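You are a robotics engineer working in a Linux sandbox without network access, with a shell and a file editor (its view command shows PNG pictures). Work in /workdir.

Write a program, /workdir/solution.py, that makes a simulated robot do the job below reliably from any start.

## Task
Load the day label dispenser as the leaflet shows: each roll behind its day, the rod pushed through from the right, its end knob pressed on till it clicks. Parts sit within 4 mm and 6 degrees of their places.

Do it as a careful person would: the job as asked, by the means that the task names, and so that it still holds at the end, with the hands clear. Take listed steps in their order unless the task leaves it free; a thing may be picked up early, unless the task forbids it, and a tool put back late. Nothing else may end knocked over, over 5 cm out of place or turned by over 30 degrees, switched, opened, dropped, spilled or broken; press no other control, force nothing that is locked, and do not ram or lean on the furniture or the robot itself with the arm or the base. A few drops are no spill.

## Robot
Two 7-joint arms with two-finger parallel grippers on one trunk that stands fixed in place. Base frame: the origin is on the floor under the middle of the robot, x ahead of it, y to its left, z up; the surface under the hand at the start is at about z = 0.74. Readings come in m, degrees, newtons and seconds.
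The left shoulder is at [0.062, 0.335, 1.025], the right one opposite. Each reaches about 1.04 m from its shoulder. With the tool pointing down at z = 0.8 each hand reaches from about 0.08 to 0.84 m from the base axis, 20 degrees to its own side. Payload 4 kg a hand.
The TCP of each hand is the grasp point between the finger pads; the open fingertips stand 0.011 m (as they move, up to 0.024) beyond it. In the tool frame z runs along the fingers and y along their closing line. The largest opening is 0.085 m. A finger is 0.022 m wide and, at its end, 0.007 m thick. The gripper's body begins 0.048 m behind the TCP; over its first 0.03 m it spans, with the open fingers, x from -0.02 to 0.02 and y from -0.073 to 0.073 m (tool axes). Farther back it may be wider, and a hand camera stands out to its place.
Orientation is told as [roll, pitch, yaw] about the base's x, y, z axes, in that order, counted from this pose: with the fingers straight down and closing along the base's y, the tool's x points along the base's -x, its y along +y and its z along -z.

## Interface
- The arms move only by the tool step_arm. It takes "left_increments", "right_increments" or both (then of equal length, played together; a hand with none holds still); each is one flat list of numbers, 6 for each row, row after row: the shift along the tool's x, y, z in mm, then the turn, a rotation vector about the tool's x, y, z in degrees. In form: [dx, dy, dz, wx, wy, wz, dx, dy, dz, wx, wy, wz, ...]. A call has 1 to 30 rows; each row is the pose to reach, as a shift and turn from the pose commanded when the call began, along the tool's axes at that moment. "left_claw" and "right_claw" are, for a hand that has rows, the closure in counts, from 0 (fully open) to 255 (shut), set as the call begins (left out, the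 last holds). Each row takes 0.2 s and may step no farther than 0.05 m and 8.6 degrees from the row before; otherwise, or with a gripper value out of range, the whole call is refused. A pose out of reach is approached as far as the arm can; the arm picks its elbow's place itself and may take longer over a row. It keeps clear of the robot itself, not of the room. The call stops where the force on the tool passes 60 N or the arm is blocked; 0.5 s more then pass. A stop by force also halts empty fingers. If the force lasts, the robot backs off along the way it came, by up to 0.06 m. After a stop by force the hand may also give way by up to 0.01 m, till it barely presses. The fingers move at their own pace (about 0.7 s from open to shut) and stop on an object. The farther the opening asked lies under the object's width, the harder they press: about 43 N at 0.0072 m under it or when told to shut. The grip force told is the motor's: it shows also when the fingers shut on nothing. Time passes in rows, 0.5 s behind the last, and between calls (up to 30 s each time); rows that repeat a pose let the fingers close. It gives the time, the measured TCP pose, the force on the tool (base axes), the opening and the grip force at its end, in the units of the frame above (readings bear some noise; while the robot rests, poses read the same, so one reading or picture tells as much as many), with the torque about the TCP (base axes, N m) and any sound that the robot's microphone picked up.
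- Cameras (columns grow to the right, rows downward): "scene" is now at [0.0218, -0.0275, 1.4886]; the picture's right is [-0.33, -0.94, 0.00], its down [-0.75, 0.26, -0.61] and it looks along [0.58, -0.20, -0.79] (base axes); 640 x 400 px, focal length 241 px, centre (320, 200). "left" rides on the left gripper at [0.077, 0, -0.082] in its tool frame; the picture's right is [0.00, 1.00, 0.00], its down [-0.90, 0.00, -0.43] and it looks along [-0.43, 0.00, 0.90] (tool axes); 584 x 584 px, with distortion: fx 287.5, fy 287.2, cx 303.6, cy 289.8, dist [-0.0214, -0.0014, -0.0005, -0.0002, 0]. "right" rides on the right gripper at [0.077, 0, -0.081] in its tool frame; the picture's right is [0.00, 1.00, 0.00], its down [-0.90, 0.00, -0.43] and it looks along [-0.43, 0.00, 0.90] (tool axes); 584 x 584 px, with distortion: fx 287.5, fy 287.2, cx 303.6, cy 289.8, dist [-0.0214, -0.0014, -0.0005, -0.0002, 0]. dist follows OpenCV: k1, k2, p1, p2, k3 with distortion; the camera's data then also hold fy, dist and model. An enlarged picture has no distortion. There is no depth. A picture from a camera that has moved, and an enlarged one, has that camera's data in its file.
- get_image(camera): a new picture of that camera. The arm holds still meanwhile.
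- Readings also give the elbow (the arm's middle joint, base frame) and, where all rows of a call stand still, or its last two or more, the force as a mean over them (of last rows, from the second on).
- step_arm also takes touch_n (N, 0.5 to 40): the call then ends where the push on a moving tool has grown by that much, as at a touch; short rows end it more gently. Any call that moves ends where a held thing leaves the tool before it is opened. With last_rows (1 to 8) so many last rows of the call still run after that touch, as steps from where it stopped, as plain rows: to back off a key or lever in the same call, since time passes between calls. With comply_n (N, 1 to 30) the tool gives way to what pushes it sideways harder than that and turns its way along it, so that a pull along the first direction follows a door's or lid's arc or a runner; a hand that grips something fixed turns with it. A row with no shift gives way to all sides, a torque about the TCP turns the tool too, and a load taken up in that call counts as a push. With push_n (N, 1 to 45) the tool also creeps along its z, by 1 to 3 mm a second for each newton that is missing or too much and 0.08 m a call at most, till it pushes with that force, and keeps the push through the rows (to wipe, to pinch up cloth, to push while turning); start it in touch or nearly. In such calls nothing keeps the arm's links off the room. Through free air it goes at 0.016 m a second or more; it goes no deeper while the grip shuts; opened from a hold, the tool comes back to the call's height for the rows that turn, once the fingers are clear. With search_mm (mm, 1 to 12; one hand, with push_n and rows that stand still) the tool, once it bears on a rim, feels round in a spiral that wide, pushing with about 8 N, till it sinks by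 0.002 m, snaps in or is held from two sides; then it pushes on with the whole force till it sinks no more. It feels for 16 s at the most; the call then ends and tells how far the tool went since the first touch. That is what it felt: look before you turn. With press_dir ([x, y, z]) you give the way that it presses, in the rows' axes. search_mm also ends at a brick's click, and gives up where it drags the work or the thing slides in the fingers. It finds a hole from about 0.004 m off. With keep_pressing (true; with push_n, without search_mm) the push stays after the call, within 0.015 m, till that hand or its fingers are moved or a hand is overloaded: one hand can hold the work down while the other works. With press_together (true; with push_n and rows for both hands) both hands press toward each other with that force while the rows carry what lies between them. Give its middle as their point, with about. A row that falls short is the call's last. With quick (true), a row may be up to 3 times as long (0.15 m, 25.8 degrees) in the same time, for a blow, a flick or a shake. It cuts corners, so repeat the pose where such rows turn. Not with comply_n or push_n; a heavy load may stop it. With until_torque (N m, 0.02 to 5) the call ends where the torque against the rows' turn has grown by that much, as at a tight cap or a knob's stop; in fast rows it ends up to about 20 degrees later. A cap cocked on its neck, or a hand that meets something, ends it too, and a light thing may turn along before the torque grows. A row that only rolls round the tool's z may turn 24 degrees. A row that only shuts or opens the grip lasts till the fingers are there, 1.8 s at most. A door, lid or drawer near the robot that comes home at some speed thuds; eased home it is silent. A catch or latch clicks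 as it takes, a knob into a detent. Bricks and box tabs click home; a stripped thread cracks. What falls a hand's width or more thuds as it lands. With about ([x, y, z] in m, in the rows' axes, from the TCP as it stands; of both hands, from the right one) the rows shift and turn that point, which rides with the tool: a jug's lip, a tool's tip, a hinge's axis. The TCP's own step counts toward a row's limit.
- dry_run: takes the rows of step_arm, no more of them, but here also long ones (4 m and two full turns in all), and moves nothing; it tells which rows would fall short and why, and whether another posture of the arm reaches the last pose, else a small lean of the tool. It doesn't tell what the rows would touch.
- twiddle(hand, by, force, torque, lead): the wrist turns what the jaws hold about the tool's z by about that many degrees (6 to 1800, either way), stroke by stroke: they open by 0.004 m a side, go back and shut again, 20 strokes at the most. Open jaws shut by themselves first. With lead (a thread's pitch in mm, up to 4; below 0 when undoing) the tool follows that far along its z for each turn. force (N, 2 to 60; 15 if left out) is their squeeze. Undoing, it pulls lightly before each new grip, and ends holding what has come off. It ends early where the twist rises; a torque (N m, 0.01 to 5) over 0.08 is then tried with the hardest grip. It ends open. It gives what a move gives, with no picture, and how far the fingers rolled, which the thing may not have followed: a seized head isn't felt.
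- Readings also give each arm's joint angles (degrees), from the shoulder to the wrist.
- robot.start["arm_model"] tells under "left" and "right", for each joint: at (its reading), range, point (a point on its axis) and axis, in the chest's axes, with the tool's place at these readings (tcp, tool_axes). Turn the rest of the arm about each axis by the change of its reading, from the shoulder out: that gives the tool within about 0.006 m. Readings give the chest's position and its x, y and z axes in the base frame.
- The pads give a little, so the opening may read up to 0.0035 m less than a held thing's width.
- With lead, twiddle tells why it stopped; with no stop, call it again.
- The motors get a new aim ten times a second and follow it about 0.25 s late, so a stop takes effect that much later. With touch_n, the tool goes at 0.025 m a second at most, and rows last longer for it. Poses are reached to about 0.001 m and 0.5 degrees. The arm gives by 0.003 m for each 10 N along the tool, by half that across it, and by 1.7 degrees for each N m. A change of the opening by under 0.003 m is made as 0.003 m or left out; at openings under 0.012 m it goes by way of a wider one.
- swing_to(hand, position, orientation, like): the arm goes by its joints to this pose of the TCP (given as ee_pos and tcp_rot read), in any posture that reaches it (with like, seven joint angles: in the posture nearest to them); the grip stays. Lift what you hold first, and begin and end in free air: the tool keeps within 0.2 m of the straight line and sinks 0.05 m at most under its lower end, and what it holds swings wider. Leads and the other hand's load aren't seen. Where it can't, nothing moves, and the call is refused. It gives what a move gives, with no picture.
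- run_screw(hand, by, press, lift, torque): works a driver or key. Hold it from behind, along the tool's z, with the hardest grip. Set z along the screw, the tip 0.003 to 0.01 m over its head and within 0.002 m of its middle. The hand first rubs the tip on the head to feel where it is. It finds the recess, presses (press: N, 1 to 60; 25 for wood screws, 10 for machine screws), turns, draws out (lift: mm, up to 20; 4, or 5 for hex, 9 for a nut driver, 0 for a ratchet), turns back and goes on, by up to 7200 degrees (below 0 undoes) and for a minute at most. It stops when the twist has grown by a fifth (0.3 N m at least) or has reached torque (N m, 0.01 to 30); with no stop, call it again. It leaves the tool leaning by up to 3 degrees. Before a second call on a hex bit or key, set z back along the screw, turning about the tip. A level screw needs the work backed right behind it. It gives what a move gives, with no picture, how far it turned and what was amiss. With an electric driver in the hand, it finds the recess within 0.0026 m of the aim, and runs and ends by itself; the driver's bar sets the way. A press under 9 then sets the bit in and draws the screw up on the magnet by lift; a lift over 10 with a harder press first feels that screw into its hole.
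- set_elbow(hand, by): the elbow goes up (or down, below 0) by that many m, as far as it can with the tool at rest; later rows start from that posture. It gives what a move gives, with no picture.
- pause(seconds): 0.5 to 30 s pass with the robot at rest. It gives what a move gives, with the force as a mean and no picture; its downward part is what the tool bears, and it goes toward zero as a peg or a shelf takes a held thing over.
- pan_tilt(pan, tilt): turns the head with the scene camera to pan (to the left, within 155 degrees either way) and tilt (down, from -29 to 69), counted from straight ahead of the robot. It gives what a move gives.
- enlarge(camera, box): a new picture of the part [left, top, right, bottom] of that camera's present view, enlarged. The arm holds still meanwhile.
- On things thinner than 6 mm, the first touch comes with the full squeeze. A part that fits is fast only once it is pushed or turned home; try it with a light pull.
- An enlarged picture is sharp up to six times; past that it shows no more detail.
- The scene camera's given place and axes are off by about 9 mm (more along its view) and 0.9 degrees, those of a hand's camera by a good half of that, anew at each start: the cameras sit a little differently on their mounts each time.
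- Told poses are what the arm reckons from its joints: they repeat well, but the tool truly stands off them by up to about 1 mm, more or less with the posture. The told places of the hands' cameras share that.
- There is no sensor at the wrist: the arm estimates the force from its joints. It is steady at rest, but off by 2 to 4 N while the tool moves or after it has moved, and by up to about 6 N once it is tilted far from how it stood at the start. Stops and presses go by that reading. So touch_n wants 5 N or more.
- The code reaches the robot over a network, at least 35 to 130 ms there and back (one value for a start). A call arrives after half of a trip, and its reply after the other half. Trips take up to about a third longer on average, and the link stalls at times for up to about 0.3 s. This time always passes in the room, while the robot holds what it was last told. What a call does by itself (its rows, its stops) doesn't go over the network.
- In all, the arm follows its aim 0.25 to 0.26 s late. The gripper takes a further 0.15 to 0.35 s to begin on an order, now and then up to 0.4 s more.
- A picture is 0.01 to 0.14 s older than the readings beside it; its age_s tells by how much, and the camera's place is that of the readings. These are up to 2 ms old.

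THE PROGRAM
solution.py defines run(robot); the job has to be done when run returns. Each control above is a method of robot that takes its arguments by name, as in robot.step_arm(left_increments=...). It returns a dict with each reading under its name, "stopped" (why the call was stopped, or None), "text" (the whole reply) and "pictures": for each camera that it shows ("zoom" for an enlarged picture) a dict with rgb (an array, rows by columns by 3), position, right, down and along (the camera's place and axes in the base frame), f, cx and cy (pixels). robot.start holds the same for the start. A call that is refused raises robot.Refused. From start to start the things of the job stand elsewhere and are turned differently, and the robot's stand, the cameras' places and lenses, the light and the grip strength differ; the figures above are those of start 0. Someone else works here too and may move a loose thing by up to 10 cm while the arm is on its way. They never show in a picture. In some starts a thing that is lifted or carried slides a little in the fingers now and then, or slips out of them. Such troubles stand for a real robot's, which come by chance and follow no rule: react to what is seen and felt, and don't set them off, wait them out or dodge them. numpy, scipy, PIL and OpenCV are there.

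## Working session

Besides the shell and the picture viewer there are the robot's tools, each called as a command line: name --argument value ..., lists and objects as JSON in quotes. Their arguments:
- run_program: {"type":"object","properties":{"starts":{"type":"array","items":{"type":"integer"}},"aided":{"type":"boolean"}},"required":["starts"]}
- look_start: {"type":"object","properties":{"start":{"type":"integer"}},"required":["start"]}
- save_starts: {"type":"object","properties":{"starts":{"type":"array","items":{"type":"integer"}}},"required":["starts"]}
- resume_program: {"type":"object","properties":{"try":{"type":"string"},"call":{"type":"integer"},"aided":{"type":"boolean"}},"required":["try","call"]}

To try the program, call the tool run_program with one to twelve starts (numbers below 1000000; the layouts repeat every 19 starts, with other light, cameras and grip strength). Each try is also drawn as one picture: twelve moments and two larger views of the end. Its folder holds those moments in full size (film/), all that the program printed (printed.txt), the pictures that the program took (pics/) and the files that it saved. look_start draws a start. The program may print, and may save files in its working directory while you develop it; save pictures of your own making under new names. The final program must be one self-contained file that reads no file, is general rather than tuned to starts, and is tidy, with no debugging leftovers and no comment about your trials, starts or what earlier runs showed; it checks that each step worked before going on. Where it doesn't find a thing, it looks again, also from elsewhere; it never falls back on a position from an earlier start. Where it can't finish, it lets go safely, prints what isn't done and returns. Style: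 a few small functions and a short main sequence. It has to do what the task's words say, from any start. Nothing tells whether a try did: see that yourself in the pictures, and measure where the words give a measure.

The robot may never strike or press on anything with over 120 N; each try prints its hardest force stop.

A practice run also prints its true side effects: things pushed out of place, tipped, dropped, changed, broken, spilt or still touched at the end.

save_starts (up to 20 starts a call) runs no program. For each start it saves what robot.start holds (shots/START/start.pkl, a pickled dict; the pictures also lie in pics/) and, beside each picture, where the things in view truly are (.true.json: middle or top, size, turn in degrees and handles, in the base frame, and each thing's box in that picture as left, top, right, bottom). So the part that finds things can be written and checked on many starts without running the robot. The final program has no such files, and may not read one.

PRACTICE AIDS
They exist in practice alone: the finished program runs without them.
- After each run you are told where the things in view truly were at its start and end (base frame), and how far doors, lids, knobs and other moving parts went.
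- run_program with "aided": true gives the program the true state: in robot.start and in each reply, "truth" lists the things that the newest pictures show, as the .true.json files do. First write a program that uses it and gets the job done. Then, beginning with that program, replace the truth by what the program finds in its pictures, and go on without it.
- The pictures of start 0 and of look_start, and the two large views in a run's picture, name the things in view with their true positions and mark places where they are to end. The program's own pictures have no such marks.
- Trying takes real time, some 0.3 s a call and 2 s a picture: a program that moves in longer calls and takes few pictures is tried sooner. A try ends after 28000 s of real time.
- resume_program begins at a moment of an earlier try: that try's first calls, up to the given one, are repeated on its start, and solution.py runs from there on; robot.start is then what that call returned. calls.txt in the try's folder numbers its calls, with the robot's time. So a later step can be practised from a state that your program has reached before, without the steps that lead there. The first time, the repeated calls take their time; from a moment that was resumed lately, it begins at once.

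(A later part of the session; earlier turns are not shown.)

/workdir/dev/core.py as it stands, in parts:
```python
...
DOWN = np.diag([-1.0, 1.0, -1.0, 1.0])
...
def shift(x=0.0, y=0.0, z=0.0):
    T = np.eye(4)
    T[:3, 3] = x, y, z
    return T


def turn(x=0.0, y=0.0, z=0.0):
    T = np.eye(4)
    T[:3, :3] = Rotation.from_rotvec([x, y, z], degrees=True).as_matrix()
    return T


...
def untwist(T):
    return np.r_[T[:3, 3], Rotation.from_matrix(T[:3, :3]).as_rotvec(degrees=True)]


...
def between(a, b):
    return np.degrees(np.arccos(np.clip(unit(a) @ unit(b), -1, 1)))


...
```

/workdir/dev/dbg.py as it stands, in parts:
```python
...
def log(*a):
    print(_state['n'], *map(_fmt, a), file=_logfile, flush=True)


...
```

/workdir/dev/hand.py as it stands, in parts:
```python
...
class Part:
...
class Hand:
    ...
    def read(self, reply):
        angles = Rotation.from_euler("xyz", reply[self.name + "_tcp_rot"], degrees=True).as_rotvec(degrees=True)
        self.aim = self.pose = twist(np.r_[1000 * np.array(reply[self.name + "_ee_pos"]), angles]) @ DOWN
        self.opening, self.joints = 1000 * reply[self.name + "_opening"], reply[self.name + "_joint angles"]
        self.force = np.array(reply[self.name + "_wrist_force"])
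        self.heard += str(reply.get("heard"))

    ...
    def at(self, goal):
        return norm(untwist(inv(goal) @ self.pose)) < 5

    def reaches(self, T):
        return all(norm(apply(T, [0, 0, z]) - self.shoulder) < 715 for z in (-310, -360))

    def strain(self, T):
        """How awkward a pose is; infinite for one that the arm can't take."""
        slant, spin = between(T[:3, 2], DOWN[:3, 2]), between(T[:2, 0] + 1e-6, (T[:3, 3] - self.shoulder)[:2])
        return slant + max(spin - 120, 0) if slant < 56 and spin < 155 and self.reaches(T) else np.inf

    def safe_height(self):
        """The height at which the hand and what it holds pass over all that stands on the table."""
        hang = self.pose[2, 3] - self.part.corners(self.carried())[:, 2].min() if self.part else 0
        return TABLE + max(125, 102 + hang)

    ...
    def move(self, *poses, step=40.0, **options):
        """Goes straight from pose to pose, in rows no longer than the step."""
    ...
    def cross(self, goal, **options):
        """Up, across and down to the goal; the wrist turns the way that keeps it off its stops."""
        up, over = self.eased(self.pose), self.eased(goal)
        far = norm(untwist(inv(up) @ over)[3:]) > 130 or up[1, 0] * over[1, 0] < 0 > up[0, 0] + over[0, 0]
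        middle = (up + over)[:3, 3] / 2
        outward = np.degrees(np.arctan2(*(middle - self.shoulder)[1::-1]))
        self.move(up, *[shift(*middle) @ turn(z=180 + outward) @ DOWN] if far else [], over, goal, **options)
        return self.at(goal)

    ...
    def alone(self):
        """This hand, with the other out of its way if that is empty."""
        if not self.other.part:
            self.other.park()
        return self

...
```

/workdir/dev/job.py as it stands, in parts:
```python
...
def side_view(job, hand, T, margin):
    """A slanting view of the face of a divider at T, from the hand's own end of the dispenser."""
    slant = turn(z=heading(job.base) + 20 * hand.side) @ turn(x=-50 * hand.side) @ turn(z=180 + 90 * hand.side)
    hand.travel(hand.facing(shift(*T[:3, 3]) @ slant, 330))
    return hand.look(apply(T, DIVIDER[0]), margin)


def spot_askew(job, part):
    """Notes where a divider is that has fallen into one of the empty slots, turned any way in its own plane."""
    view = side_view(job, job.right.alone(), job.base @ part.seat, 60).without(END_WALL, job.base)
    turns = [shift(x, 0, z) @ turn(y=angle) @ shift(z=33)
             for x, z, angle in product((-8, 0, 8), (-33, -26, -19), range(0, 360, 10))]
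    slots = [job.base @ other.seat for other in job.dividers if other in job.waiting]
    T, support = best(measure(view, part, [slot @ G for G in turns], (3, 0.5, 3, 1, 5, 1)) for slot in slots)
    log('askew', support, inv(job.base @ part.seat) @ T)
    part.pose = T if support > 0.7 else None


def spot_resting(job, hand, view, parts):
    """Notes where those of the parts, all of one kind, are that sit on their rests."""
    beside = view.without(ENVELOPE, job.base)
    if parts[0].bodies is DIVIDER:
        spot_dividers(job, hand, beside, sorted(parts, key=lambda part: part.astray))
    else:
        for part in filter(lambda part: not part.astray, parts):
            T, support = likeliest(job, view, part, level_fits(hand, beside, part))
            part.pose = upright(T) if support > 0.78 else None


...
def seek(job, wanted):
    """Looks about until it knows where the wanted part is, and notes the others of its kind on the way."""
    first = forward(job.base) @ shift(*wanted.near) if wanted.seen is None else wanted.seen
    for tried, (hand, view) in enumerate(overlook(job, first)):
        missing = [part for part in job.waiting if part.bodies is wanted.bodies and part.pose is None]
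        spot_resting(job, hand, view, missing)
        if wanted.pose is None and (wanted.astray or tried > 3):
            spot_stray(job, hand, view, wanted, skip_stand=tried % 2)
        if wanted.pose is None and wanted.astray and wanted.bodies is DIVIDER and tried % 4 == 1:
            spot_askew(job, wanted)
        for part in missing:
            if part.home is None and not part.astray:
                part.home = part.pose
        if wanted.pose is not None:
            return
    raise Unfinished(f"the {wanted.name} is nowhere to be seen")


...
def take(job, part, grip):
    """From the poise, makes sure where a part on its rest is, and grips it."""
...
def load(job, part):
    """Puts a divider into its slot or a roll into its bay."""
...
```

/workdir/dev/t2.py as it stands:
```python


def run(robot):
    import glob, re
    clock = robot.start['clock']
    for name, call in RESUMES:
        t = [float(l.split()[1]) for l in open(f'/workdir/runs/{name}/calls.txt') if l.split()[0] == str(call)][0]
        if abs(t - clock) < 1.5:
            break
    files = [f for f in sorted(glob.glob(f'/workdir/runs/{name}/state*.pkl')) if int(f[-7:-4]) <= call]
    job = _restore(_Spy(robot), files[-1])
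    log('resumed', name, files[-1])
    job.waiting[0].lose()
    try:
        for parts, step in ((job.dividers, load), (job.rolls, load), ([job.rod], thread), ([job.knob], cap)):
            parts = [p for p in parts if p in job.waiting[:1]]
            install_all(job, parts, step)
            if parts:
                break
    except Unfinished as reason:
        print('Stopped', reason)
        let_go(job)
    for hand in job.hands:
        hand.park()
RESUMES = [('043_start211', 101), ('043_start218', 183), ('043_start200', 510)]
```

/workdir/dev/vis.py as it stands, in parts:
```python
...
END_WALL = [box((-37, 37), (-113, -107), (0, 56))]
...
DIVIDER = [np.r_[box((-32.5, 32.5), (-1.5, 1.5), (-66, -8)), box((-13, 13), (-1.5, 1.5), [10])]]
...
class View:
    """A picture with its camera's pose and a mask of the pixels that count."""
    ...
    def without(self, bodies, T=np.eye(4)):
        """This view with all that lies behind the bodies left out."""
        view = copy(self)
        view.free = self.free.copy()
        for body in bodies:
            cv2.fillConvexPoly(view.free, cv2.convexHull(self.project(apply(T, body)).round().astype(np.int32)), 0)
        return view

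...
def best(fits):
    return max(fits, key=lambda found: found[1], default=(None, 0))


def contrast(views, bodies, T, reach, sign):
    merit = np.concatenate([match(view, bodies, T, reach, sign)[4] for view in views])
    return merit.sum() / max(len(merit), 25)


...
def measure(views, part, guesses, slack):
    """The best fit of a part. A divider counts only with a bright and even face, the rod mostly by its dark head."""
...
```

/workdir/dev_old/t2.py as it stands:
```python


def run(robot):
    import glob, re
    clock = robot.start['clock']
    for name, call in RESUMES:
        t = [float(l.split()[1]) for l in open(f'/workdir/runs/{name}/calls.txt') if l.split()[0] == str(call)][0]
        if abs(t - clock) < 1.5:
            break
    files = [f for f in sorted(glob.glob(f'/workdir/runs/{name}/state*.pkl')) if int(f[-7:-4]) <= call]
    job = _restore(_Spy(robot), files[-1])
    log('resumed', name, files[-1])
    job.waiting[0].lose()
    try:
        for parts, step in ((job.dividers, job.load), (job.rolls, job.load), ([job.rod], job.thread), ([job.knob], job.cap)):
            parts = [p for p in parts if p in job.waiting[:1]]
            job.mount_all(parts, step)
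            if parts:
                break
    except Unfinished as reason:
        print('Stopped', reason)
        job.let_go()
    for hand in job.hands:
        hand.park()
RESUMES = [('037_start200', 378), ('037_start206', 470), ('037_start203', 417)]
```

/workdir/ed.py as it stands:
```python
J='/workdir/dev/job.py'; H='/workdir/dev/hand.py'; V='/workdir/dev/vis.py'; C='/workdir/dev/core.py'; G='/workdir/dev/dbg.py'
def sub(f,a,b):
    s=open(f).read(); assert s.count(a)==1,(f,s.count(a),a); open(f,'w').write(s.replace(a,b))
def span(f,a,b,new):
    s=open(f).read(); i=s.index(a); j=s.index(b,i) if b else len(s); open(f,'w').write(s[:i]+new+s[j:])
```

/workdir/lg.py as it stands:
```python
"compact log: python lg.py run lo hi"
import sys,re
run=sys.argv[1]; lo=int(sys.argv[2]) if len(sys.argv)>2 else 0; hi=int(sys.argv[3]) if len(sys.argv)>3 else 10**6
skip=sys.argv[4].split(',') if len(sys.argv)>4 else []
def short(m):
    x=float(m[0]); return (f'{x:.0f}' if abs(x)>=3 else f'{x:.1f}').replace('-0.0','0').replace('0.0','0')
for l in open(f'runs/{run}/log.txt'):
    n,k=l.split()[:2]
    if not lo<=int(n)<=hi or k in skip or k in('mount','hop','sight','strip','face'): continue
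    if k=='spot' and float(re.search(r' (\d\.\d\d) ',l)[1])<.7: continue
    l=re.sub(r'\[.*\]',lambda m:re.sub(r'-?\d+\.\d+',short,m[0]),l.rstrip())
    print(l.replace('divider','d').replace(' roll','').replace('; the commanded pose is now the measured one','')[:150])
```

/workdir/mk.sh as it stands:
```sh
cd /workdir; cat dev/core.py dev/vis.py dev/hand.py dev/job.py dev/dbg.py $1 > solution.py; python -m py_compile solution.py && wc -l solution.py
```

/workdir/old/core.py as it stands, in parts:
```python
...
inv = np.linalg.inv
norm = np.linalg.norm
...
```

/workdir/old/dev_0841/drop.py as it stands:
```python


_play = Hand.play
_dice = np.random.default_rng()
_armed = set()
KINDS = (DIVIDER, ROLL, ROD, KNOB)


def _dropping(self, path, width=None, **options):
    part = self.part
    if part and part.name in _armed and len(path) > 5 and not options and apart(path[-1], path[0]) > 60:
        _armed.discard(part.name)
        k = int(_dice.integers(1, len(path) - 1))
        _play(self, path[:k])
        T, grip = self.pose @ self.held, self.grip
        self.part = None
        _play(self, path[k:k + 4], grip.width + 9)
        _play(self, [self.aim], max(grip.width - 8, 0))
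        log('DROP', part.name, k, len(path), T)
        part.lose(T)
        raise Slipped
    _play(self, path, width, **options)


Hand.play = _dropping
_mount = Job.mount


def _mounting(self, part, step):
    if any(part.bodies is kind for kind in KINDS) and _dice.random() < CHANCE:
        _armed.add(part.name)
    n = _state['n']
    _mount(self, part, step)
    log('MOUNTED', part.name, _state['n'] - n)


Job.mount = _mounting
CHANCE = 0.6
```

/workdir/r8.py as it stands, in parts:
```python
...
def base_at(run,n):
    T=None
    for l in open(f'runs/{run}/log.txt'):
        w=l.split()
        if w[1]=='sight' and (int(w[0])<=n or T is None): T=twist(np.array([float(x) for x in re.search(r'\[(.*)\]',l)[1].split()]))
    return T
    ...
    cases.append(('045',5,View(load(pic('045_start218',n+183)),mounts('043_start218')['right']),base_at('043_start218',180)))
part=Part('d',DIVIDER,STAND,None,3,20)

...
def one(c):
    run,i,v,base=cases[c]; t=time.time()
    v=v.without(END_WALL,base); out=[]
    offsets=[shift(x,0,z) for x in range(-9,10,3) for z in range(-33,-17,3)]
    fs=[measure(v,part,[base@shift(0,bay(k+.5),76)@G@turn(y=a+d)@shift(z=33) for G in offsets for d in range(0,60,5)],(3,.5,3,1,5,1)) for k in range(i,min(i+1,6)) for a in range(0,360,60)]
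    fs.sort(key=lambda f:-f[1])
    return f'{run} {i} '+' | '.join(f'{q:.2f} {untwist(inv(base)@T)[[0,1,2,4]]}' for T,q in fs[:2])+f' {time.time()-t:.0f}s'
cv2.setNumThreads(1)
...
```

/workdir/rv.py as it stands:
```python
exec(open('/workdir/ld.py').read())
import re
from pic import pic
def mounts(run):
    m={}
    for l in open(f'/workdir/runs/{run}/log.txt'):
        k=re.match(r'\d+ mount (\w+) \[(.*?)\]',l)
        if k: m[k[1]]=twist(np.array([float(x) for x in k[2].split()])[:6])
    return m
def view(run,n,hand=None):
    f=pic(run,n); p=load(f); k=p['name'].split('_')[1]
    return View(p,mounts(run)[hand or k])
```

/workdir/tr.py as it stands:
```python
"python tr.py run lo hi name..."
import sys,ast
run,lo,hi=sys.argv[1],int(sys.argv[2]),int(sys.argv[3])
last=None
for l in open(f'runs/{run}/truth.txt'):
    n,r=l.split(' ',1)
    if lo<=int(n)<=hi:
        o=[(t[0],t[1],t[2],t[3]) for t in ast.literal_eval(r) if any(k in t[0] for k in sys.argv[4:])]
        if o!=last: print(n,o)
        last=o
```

```bash
cd /workdir; python - <<'EOF'
from ed import *
span(J,"def spot_askew(job, part):","def spot_resting(job",'''def spot_askew(job, part):
    """Notes where a divider is that has fallen into its slot, turned any way in its own plane."""
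    seat = job.base @ part.seat
    view = side_view(job, job.right.alone(), seat, 60).without(END_WALL, job.base)
    middles = [seat @ shift(x, 0, z) for x in range(-9, 10, 3) for z in range(-33, -17, 3)]
    sectors = ([G @ turn(y=first + angle) @ shift(z=33) for G in middles for angle in range(0, 60, 5)]
               for first in range(0, 360, 60))
    T, support = best(measure(view, part, guesses, (3, 0.5, 3, 1, 5, 1)) for guesses in sectors)
    log('askew', support, inv(seat) @ T)
    part.pose = T if support > 0.73 else None


''')
sub(J,"tried % 4 == 1","tried % 4 == 0")
EOF
sh mk.sh dev/t2.py
```

```text
1701 solution.py
```

resume_program --try "043_start218" --call 183 --aided true

```text
start 218: the program ran to its end; ended at 894 s after 370 calls; force stops 0; side effects: none; picture: runs/047_start218/film.png
truly, at the start (base frame, m): label dispenser middle [0.536, 0.175, 0.768], turned -95.0 degrees; roll divider middle [0.525, 0.0, 0.786], turned -100.0 degrees; roll divider middle [0.518, -0.041, 0.786], turned -100.0 degrees; roll divider middle [0.511, -0.082, 0.786], turned -100.0 degrees; roll divider middle [0.504, -0.124, 0.786], turned -100.0 degrees; roll divider middle [0.496, -0.165, 0.786], turned -100.0 degrees; roll divider middle [0.489, -0.206, 0.786], turned -100.0 degrees; monday label roll middle [0.403, 0.267, 0.773], turned 0.0 degrees; tuesday label roll middle [0.399, 0.099, 0.773], turned 0.0 degrees; wednesday label roll middle [0.408, 0.435, 0.773], turned 0.0 degrees; thursday label roll middle [0.4, 0.155, 0.773], turned 0.0 degrees; friday label roll middle [0.407, 0.379, 0.773], turned 0.0 degrees; saturday label roll middle [0.402, 0.211, 0.773], turned 0.0 degrees; sunday label roll middle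 [0.405, 0.323, 0.773], turned 0.0 degrees; dispenser rod middle [0.669, -0.048, 0.767], turned 174.0 degrees; end knob middle [0.589, 0.398, 0.76], turned -2.0 degrees
truly, at the end (base frame, m): label dispenser middle [0.536, 0.175, 0.768], turned -95.0 degrees; roll divider middle [0.552, 0.252, 0.788], turned -95.0 degrees; roll divider middle [0.549, 0.221, 0.788], turned -95.0 degrees; roll divider middle [0.547, 0.19, 0.788], turned -95.0 degrees; roll divider middle [0.544, 0.159, 0.788], turned -95.0 degrees; roll divider middle [0.542, 0.128, 0.788], turned -95.0 degrees; roll divider middle [0.445, -0.063, 0.775], turned 90.0 degrees; monday label roll middle [0.403, 0.267, 0.773], turned 0.0 degrees; tuesday label roll middle [0.399, 0.099, 0.773], turned 0.0 degrees; wednesday label roll middle [0.408, 0.435, 0.773], turned 0.0 degrees; thursday label roll middle [0.4, 0.155, 0.773], turned 0.0 degrees; friday label roll middle [0.407, 0.379, 0.773], turned 0.0 degrees; saturday label roll middle [0.402, 0.211, 0.773], turned 0.0 degrees; sunday label roll middle [0.405, 0.323, 0.773], turned 0.0 degrees; dispenser rod middle [0.669, -0.048, 0.767], turned 174.0 degrees; end knob middle [0.589, 0.398, 0.76], turned -2.0 degrees
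Stopped the divider 6 is nowhere to be seen
```

resume_program --try "043_start200" --call 514 --aided true

```text
start 200: the program ran to its end; ended at 992 s after 56 calls; force stops 0; side effects: none; picture: runs/048_start200/film.png
truly, at the start (base frame, m): label dispenser middle [0.605, 0.03, 0.768], turned -88.0 degrees; roll divider middle [0.603, -0.193, 0.786], turned -94.0 degrees; roll divider middle [0.6, -0.235, 0.786], turned -94.0 degrees; roll divider middle [0.597, -0.277, 0.786], turned -94.0 degrees; roll divider middle [0.595, -0.319, 0.786], turned -94.0 degrees; roll divider middle [0.592, -0.361, 0.786], turned -94.0 degrees; roll divider middle [0.589, -0.403, 0.786], turned -94.0 degrees; monday label roll middle [0.452, 0.141, 0.773], turned -86.0 degrees; tuesday label roll middle [0.479, -0.024, 0.773], turned -86.0 degrees; wednesday label roll middle [0.426, 0.307, 0.773], turned -86.0 degrees; thursday label roll middle [0.47, 0.031, 0.773], turned -86.0 degrees; friday label roll middle [0.434, 0.252, 0.773], turned -86.0 degrees; saturday label roll middle [0.461, 0.086, 0.773], turned -86.0 degrees; sunday label roll middle [0.443, 0.197, 0.773], turned -86.0 degrees; dispenser rod middle [0.69, -0.316, 0.767], turned 180.0 degrees; end knob middle [0.571, 0.254, 0.76], turned -26.0 degrees
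truly, at the end (base frame, m): label dispenser middle [0.604, 0.031, 0.768], turned -88.0 degrees; roll divider middle [0.611, 0.109, 0.788], turned -88.0 degrees; roll divider middle [0.616, -0.046, 0.788], turned -88.0 degrees; roll divider middle [0.612, 0.078, 0.788], turned 92.0 degrees; roll divider middle [0.613, 0.047, 0.788], turned -87.0 degrees; roll divider middle [0.614, 0.016, 0.788], turned -88.0 degrees; roll divider middle [0.615, -0.015, 0.788], turned -88.0 degrees; monday label roll middle [0.611, 0.123, 0.775], turned 2.0 degrees; tuesday label roll middle [0.611, 0.095, 0.776], turned -179.0 degrees; wednesday label roll middle [0.613, 0.064, 0.776], turned 176.0 degrees; thursday label roll middle [0.615, 0.033, 0.776], turned -177.0 degrees; friday label roll middle [0.614, 0.002, 0.775], turned 180.0 degrees; saturday label roll middle [0.615, -0.032, 0.776], turned -178.0 degrees; sunday label roll middle [0.619, -0.061, 0.776], turned -178.0 degrees; dispenser rod middle [0.614, 0.025, 0.777], turned -178.0 degrees; end knob middle [0.609, 0.16, 0.777], turned -178.0 degrees
```

```bash
cd /workdir; python lg.py 047_start218 0 130 divider | head -70; python tr.py 047_start218 0 400 divider | sed 's/.*0.788\], -95.0, 0), //' | head -20; echo; python lg.py 048_start200 0 400 divider
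```

```text
4 resumed 043_start218 /workdir/runs/043_start218/state172.pkl
15 askew 0.81 [-28 -0.2 -40 0.9 -117 -0.7]
15 choose d 6 True [left 3 114] [511 100 775 -4 -117 -4]
15 unwind right [30 15 24 126 -85 46 -55] [85 -381 -15 50 -32 106]
20 reach d 6 [-0.3 -0.7 1.0 0.2 -0.1 0.1]
21 grip 3.0
22 TRUE d 6 off [16 -1.4 9] at [552 96 816] -95.0 63 3.0
23 pass [120 3 True]
24 TRUE d 6 off [4 17 -7] at [556 92 888] -14.0 111 3.0
27 reach d 6 [-0.1 -0.3 -0.1 0.2 0.1 0]
28 grip 3.3
29 TRUE d 6 off [4 18 -7] at [557 92 888] -13.0 111 3.0
32 TRUE d 6 off [-7 1.0 -18] at [434 184 853] 85.0 156 3.0
34 TRUE d 6 off [0.6 0.4 -19] at [540 98 818] 85.0 180 3.0
36 doubt 0.95 [0.3 0.4 0 -0.2 0 0]
38 held d 6 0.77 3.0 [0.5 0 1.6 0 0.2 -0.1]
39 held d 6 0.95 3.0 [0.1 0.5 0 -0.1 0 0]
80 TRUE d 6 off [-9 0.7 -19] at [431 185 865] 85.0 155 3.0
82 TRUE d 6 off [-0.8 0 -21] at [538 98 816] 85.0 179 3.0
83 doubt 0.89 [-0.6 0.4 0 0.1 0 0]
85 held d 6 0.75 3.0 [-0.1 -0.1 1.7 -0.2 0.5 -0.4]
86 held d 6 0.97 3.0 [0 0.7 0 0.1 0 0]
118 TRUE d 6 off [-10 -0.3 -20] at [432 183 862] 85.0 155 3.0
120 TRUE d 6 off [-0.1 -1.2 -22] at [538 96 815] 86.0 180 3.0
121 doubt 0.92 [0.9 0 0 0.1 0 0]
123 held d 6 0.74 3.0 [0.5 -0.1 0.7 -0.1 -0.2 -0.1]
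124 held d 6 1.00 3.0 [0.1 0.1 0 0.1 0 0]
('roll divider', [0.553, 0.096, 0.796], -95.0, 63)]
('roll divider', [0.434, 0.184, 0.853], 85.0, 156)]
('roll divider', [0.54, 0.098, 0.818], 85.0, 180)]
('roll divider', [0.539, 0.097, 0.818], 85.0, 180)]
('roll divider', [0.536, 0.098, 0.816], 85.0, 179)]
('roll divider', [0.431, 0.185, 0.865], 85.0, 155)]
('roll divider', [0.538, 0.098, 0.816], 85.0, 179)]
('roll divider', [0.537, 0.097, 0.814], 86.0, 179)]
('roll divider', [0.432, 0.183, 0.862], 85.0, 155)]
('roll divider', [0.538, 0.096, 0.815], 86.0, 180)]
('roll divider', [0.445, -0.063, 0.775], 90.0, 100)]

4 resumed 043_start200 /workdir/runs/043_start200/state453.pkl
11 study knob 0.93 [476 -140 753 19 -20 86]
11 choose knob True [left 24 28] [476 -140 753 19 -20 86]
14 unwind left [82 77 98 72 -80 95 -175] [-18 15 -46 0.5 0.8 11]
20 reach knob [0.1 0.9 0.9 0.2 0 0]
21 grip 23.7
23 unwind left [-12 85 -110 83 88 102 175] [-89 -37 -64 -3 0.1 -21]
29 behind [0.4 0.8 -0.2 -0.3 0.1 -0.2]
30 held knob 1.00 23.7 [0.9 0.3 0.1 0.1 0 0]
40 SOUND heard: snap
40 press [0 0] 7 -17.1 True
55 check knob 1.00 [0.5 1.4 0 -0.2 0 0]
```

```bash
cd /workdir; python - <<'EOF'
from ed import *
span(H,"    def strain(self, T):","    def safe_height",'''    def wound(self, T):
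        """How far the wrist is turned at T, counted from where the camera stands away from the shoulder."""
        return np.angle(complex(*T[:2, 0]) / complex(*(T[:3, 3] - self.shoulder)[:2]), deg=True)

    def strain(self, T):
        """How awkward a pose is; infinite for one that the arm can't take."""
        slant, spin = between(T[:3, 2], DOWN[:3, 2]), abs(self.wound(T))
        return slant + max(spin - 120, 0) if slant < 56 and spin < 155 and self.reaches(T) else np.inf

''')
span(H,"        far = norm(untwist(inv(up)","        return self.at(goal)",'''        midway = shift(*(up + over)[:3, 3] / 2) @ DOWN
        far = max(norm(untwist(inv(up) @ over)[3:]), abs(self.wound(up) - self.wound(over))) > 130
        self.move(up, *[midway @ turn(z=self.wound(midway))] if far else [], over, goal, **options)
''')
s=open('r8.py').read()
s=s.replace("part=Part(","""for n in [int(l.split()[0]) for l in open('runs/047_start218/log.txt') if ' askew ' in l][:1]:
    cases.append(('047',5,View(load(pic('047_start218',n+183)),mounts('043_start218')['right']),base_at('043_start218',180)))
cases=cases[4:6]+cases[16:]
part=Part(""")
s=s.replace("""    fs.sort(key=lambda f:-f[1])
""","""    fs.sort(key=lambda f:-f[1]); fin=measure(v,part,[T for T,q in fs],(3,.5,3,1,5,1))
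    return f'{run} {i} '+' | '.join(f'{q:.2f} c{contrast(v,DIVIDER,T,1,0):.2f} {untwist(inv(base)@T)[4]:.0f}' for T,q in fs[:3]+[fin])
""").replace('Pool(4)','Pool(2)')
open('r8.py','w').write(s)
EOF
python r8.py
```

```text
046_start218 4 0.57 c0.12 169 | 0.54 c0.18 -0 | 0.49 c0.21 -16 | 0.00 c0.12 170
046_start218 5 0.68 c0.15 168 | 0.60 c0.24 5 | 0.56 c0.10 -176 | 0.69 c0.15 168
046_start217 4 0.59 c0.21 2 | 0.57 c0.21 -15 | 0.56 c0.11 -169 | 0.00 c0.12 168
046_start217 5 0.59 c0.12 156 | 0.55 c0.25 0 | 0.55 c0.12 101 | 0.00 c0.14 157
045 5 0.85 c0.47 64 | 0.80 c0.44 63 | 0.79 c0.31 -117 | 0.86 c0.46 64
045 5 0.83 c0.47 63 | 0.83 c0.47 64 | 0.79 c0.34 -117 | 0.83 c0.47 64
045 5 0.79 c0.44 63 | 0.72 c0.33 -117 | 0.72 c0.44 63 | 0.73 c0.44 63
045 5 0.86 c0.47 63 | 0.82 c0.30 -117 | 0.77 c0.45 63 | 0.87 c0.47 63
045 5 0.81 c0.47 63 | 0.73 c0.33 -117 | 0.69 c0.45 63 | 0.81 c0.47 64
045 5 0.77 c0.44 63 | 0.76 c0.44 63 | 0.75 c0.33 -117 | 0.81 c0.33 -117
045 5 0.88 c0.47 64 | 0.70 c0.34 -118 | 0.70 c0.44 63 | 0.90 c0.47 64
047 5 0.79 c0.45 63 | 0.77 c0.34 -117 | 0.76 c0.34 -117 | 0.82 c0.34 -117
```

```bash
cd /workdir; python - <<'EOF'
from ed import *
sub(J,'''    T, support = best(measure(view, part, guesses, (3, 0.5, 3, 1, 5, 1)) for guesses in sectors)
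''','''    fits = (measure(view, part, guesses, (3, 0.5, 3, 1, 5, 1)) for guesses in sectors)
    T, support = max(fits, key=lambda found: contrast(view, DIVIDER, found[0], 1, 0))
''')
sub(J,"support > 0.73 else","support > 0.67 else")
EOF
sh mk.sh dev/t2.py
```

```text
1705 solution.py
```

resume_program --try "043_start218" --call 183 --aided true

```text
start 218: the program ran to its end; ended at 634 s after 191 calls; force stops 0; side effects: none; picture: runs/049_start218/film.png
truly, at the start (base frame, m): label dispenser middle [0.536, 0.175, 0.768], turned -95.0 degrees; roll divider middle [0.525, 0.0, 0.786], turned -100.0 degrees; roll divider middle [0.518, -0.041, 0.786], turned -100.0 degrees; roll divider middle [0.511, -0.082, 0.786], turned -100.0 degrees; roll divider middle [0.504, -0.124, 0.786], turned -100.0 degrees; roll divider middle [0.496, -0.165, 0.786], turned -100.0 degrees; roll divider middle [0.489, -0.206, 0.786], turned -100.0 degrees; monday label roll middle [0.403, 0.267, 0.773], turned 0.0 degrees; tuesday label roll middle [0.399, 0.099, 0.773], turned 0.0 degrees; wednesday label roll middle [0.408, 0.435, 0.773], turned 0.0 degrees; thursday label roll middle [0.4, 0.155, 0.773], turned 0.0 degrees; friday label roll middle [0.407, 0.379, 0.773], turned 0.0 degrees; saturday label roll middle [0.402, 0.211, 0.773], turned 0.0 degrees; sunday label roll middle [0.405, 0.323, 0.773], turned 0.0 degrees; dispenser rod middle [0.669, -0.048, 0.767], turned 174.0 degrees; end knob middle [0.589, 0.398, 0.76], turned -2.0 degrees
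truly, at the end (base frame, m): label dispenser middle [0.536, 0.175, 0.768], turned -95.0 degrees; roll divider middle [0.552, 0.252, 0.788], turned -95.0 degrees; roll divider middle [0.549, 0.221, 0.788], turned -95.0 degrees; roll divider middle [0.547, 0.19, 0.788], turned -95.0 degrees; roll divider middle [0.544, 0.159, 0.788], turned -95.0 degrees; roll divider middle [0.542, 0.128, 0.788], turned -95.0 degrees; roll divider middle [0.539, 0.097, 0.788], turned -95.0 degrees; monday label roll middle [0.403, 0.267, 0.773], turned 0.0 degrees; tuesday label roll middle [0.399, 0.099, 0.773], turned 0.0 degrees; wednesday label roll middle [0.408, 0.435, 0.773], turned 0.0 degrees; thursday label roll middle [0.4, 0.155, 0.773], turned 0.0 degrees; friday label roll middle [0.407, 0.379, 0.773], turned 0.0 degrees; saturday label roll middle [0.402, 0.211, 0.773], turned 0.0 degrees; sunday label roll middle [0.405, 0.323, 0.773], turned 0.0 degrees; dispenser rod middle [0.669, -0.048, 0.767], turned 174.0 degrees; end knob middle [0.589, 0.398, 0.76], turned -2.0 degrees
```

resume_program --try "043_start200" --call 514 --aided true

```text
start 200: the program ran to its end; ended at 995 s after 61 calls; force stops 0; side effects: none; picture: runs/050_start200/film.png
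truly, at the start (base frame, m): label dispenser middle [0.605, 0.03, 0.768], turned -88.0 degrees; roll divider middle [0.603, -0.193, 0.786], turned -94.0 degrees; roll divider middle [0.6, -0.235, 0.786], turned -94.0 degrees; roll divider middle [0.597, -0.277, 0.786], turned -94.0 degrees; roll divider middle [0.595, -0.319, 0.786], turned -94.0 degrees; roll divider middle [0.592, -0.361, 0.786], turned -94.0 degrees; roll divider middle [0.589, -0.403, 0.786], turned -94.0 degrees; monday label roll middle [0.452, 0.141, 0.773], turned -86.0 degrees; tuesday label roll middle [0.479, -0.024, 0.773], turned -86.0 degrees; wednesday label roll middle [0.426, 0.307, 0.773], turned -86.0 degrees; thursday label roll middle [0.47, 0.031, 0.773], turned -86.0 degrees; friday label roll middle [0.434, 0.252, 0.773], turned -86.0 degrees; saturday label roll middle [0.461, 0.086, 0.773], turned -86.0 degrees; sunday label roll middle [0.443, 0.197, 0.773], turned -86.0 degrees; dispenser rod middle [0.69, -0.316, 0.767], turned 180.0 degrees; end knob middle [0.571, 0.254, 0.76], turned -26.0 degrees
truly, at the end (base frame, m): label dispenser middle [0.604, 0.031, 0.768], turned -88.0 degrees; roll divider middle [0.611, 0.109, 0.788], turned -88.0 degrees; roll divider middle [0.616, -0.046, 0.788], turned -88.0 degrees; roll divider middle [0.612, 0.078, 0.788], turned 92.0 degrees; roll divider middle [0.613, 0.047, 0.788], turned -87.0 degrees; roll divider middle [0.614, 0.016, 0.788], turned -88.0 degrees; roll divider middle [0.615, -0.015, 0.788], turned -88.0 degrees; monday label roll middle [0.611, 0.123, 0.775], turned 2.0 degrees; tuesday label roll middle [0.611, 0.095, 0.776], turned -180.0 degrees; wednesday label roll middle [0.613, 0.064, 0.776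], turned 178.0 degrees; thursday label roll middle [0.615, 0.033, 0.776], turned -177.0 degrees; friday label roll middle [0.614, 0.002, 0.775], turned 180.0 degrees; saturday label roll middle [0.615, -0.032, 0.776], turned -178.0 degrees; sunday label roll middle [0.619, -0.061, 0.776], turned -178.0 degrees; dispenser rod middle [0.614, 0.025, 0.777], turned -178.0 degrees; end knob middle [0.609, 0.159, 0.777], turned -178.0 degrees
```

```bash
cd /workdir; python lg.py 049_start218 0 130 divider | head -40; echo; python lg.py 050_start200 0 400 divider
```

```text
4 resumed 043_start218 /workdir/runs/043_start218/state172.pkl
15 askew 0.83 [39 0.4 -8 0.2 64 2.5]
15 choose d 6 True [left 3 40] [578 94 807 3 64 -2.0]
15 unwind right [29 15 23 126 -85 46 -56] [85 -381 -15 50 -32 107]
22 reach d 6 [0.5 -0.1 1.3 0.1 -0.3 0]
23 grip 3.0
27 doubt 0.76 [-0.4 0.1 0 0.1 0 0]
29 held d 6 0.74 3.0 [-2.5 0.2 -0.1 0.2 -0.4 0]
30 held d 6 0.56 3.0 [2.0 -0.2 0 0 0 0]
37 TRUE d 6 off [-5 -0.3 8] at [539 97 801] -95.0 16 3.0
40 unwind left [81 46 56 133 22 -23 -67] [47 -15 35 -0.1 45 -0.2]
44 check d 6 0.82 [3 -0.4 9 0 0 -0.1]
56 askew 0.00 [11 -0.1 6 0.5 22 0.3]
56 unwind right [4 15 -7 125 -82 37 -58] [-76 24 103 50 -32 106]
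70 study d 6 0.47 [596 436 782 -51 -84 -93]
93 study d 6 0.00 [411 369 846 5 -24 81]
105 askew 0.00 [11 -0.2 6 0.2 22 0.3]
105 unwind right [-3 15 -16 124 -80 35 -59] [86 -381 -17 50 -32 106]

4 resumed 043_start200 /workdir/runs/043_start200/state453.pkl
11 study knob 0.43 [476 -139 754 -46 77 -115]
15 spot knob 1.00 [475 -140 753 -30 32 84]
19 study knob 0.96 [475 -140 752 -34 40 83]
19 choose knob True [left 24 25] [475 -140 752 -34 40 83]
26 reach knob [-0.3 0.3 0.6 0 0.2 0.2]
27 grip 23.7
32 behind [0.7 -0.6 0.1 0 0.2 -0.3]
33 held knob 0.99 23.7 [-0.4 -0.1 0.3 -3 0 0]
44 SOUND heard: snap
44 press [0 0] 8 -18.0 True
60 check knob 1.00 [0.4 1.1 0 -0.2 0 -0.1]
```

```bash
cd /workdir; sh mk.sh dev/drop.py
```

```text
1721 solution.py
```

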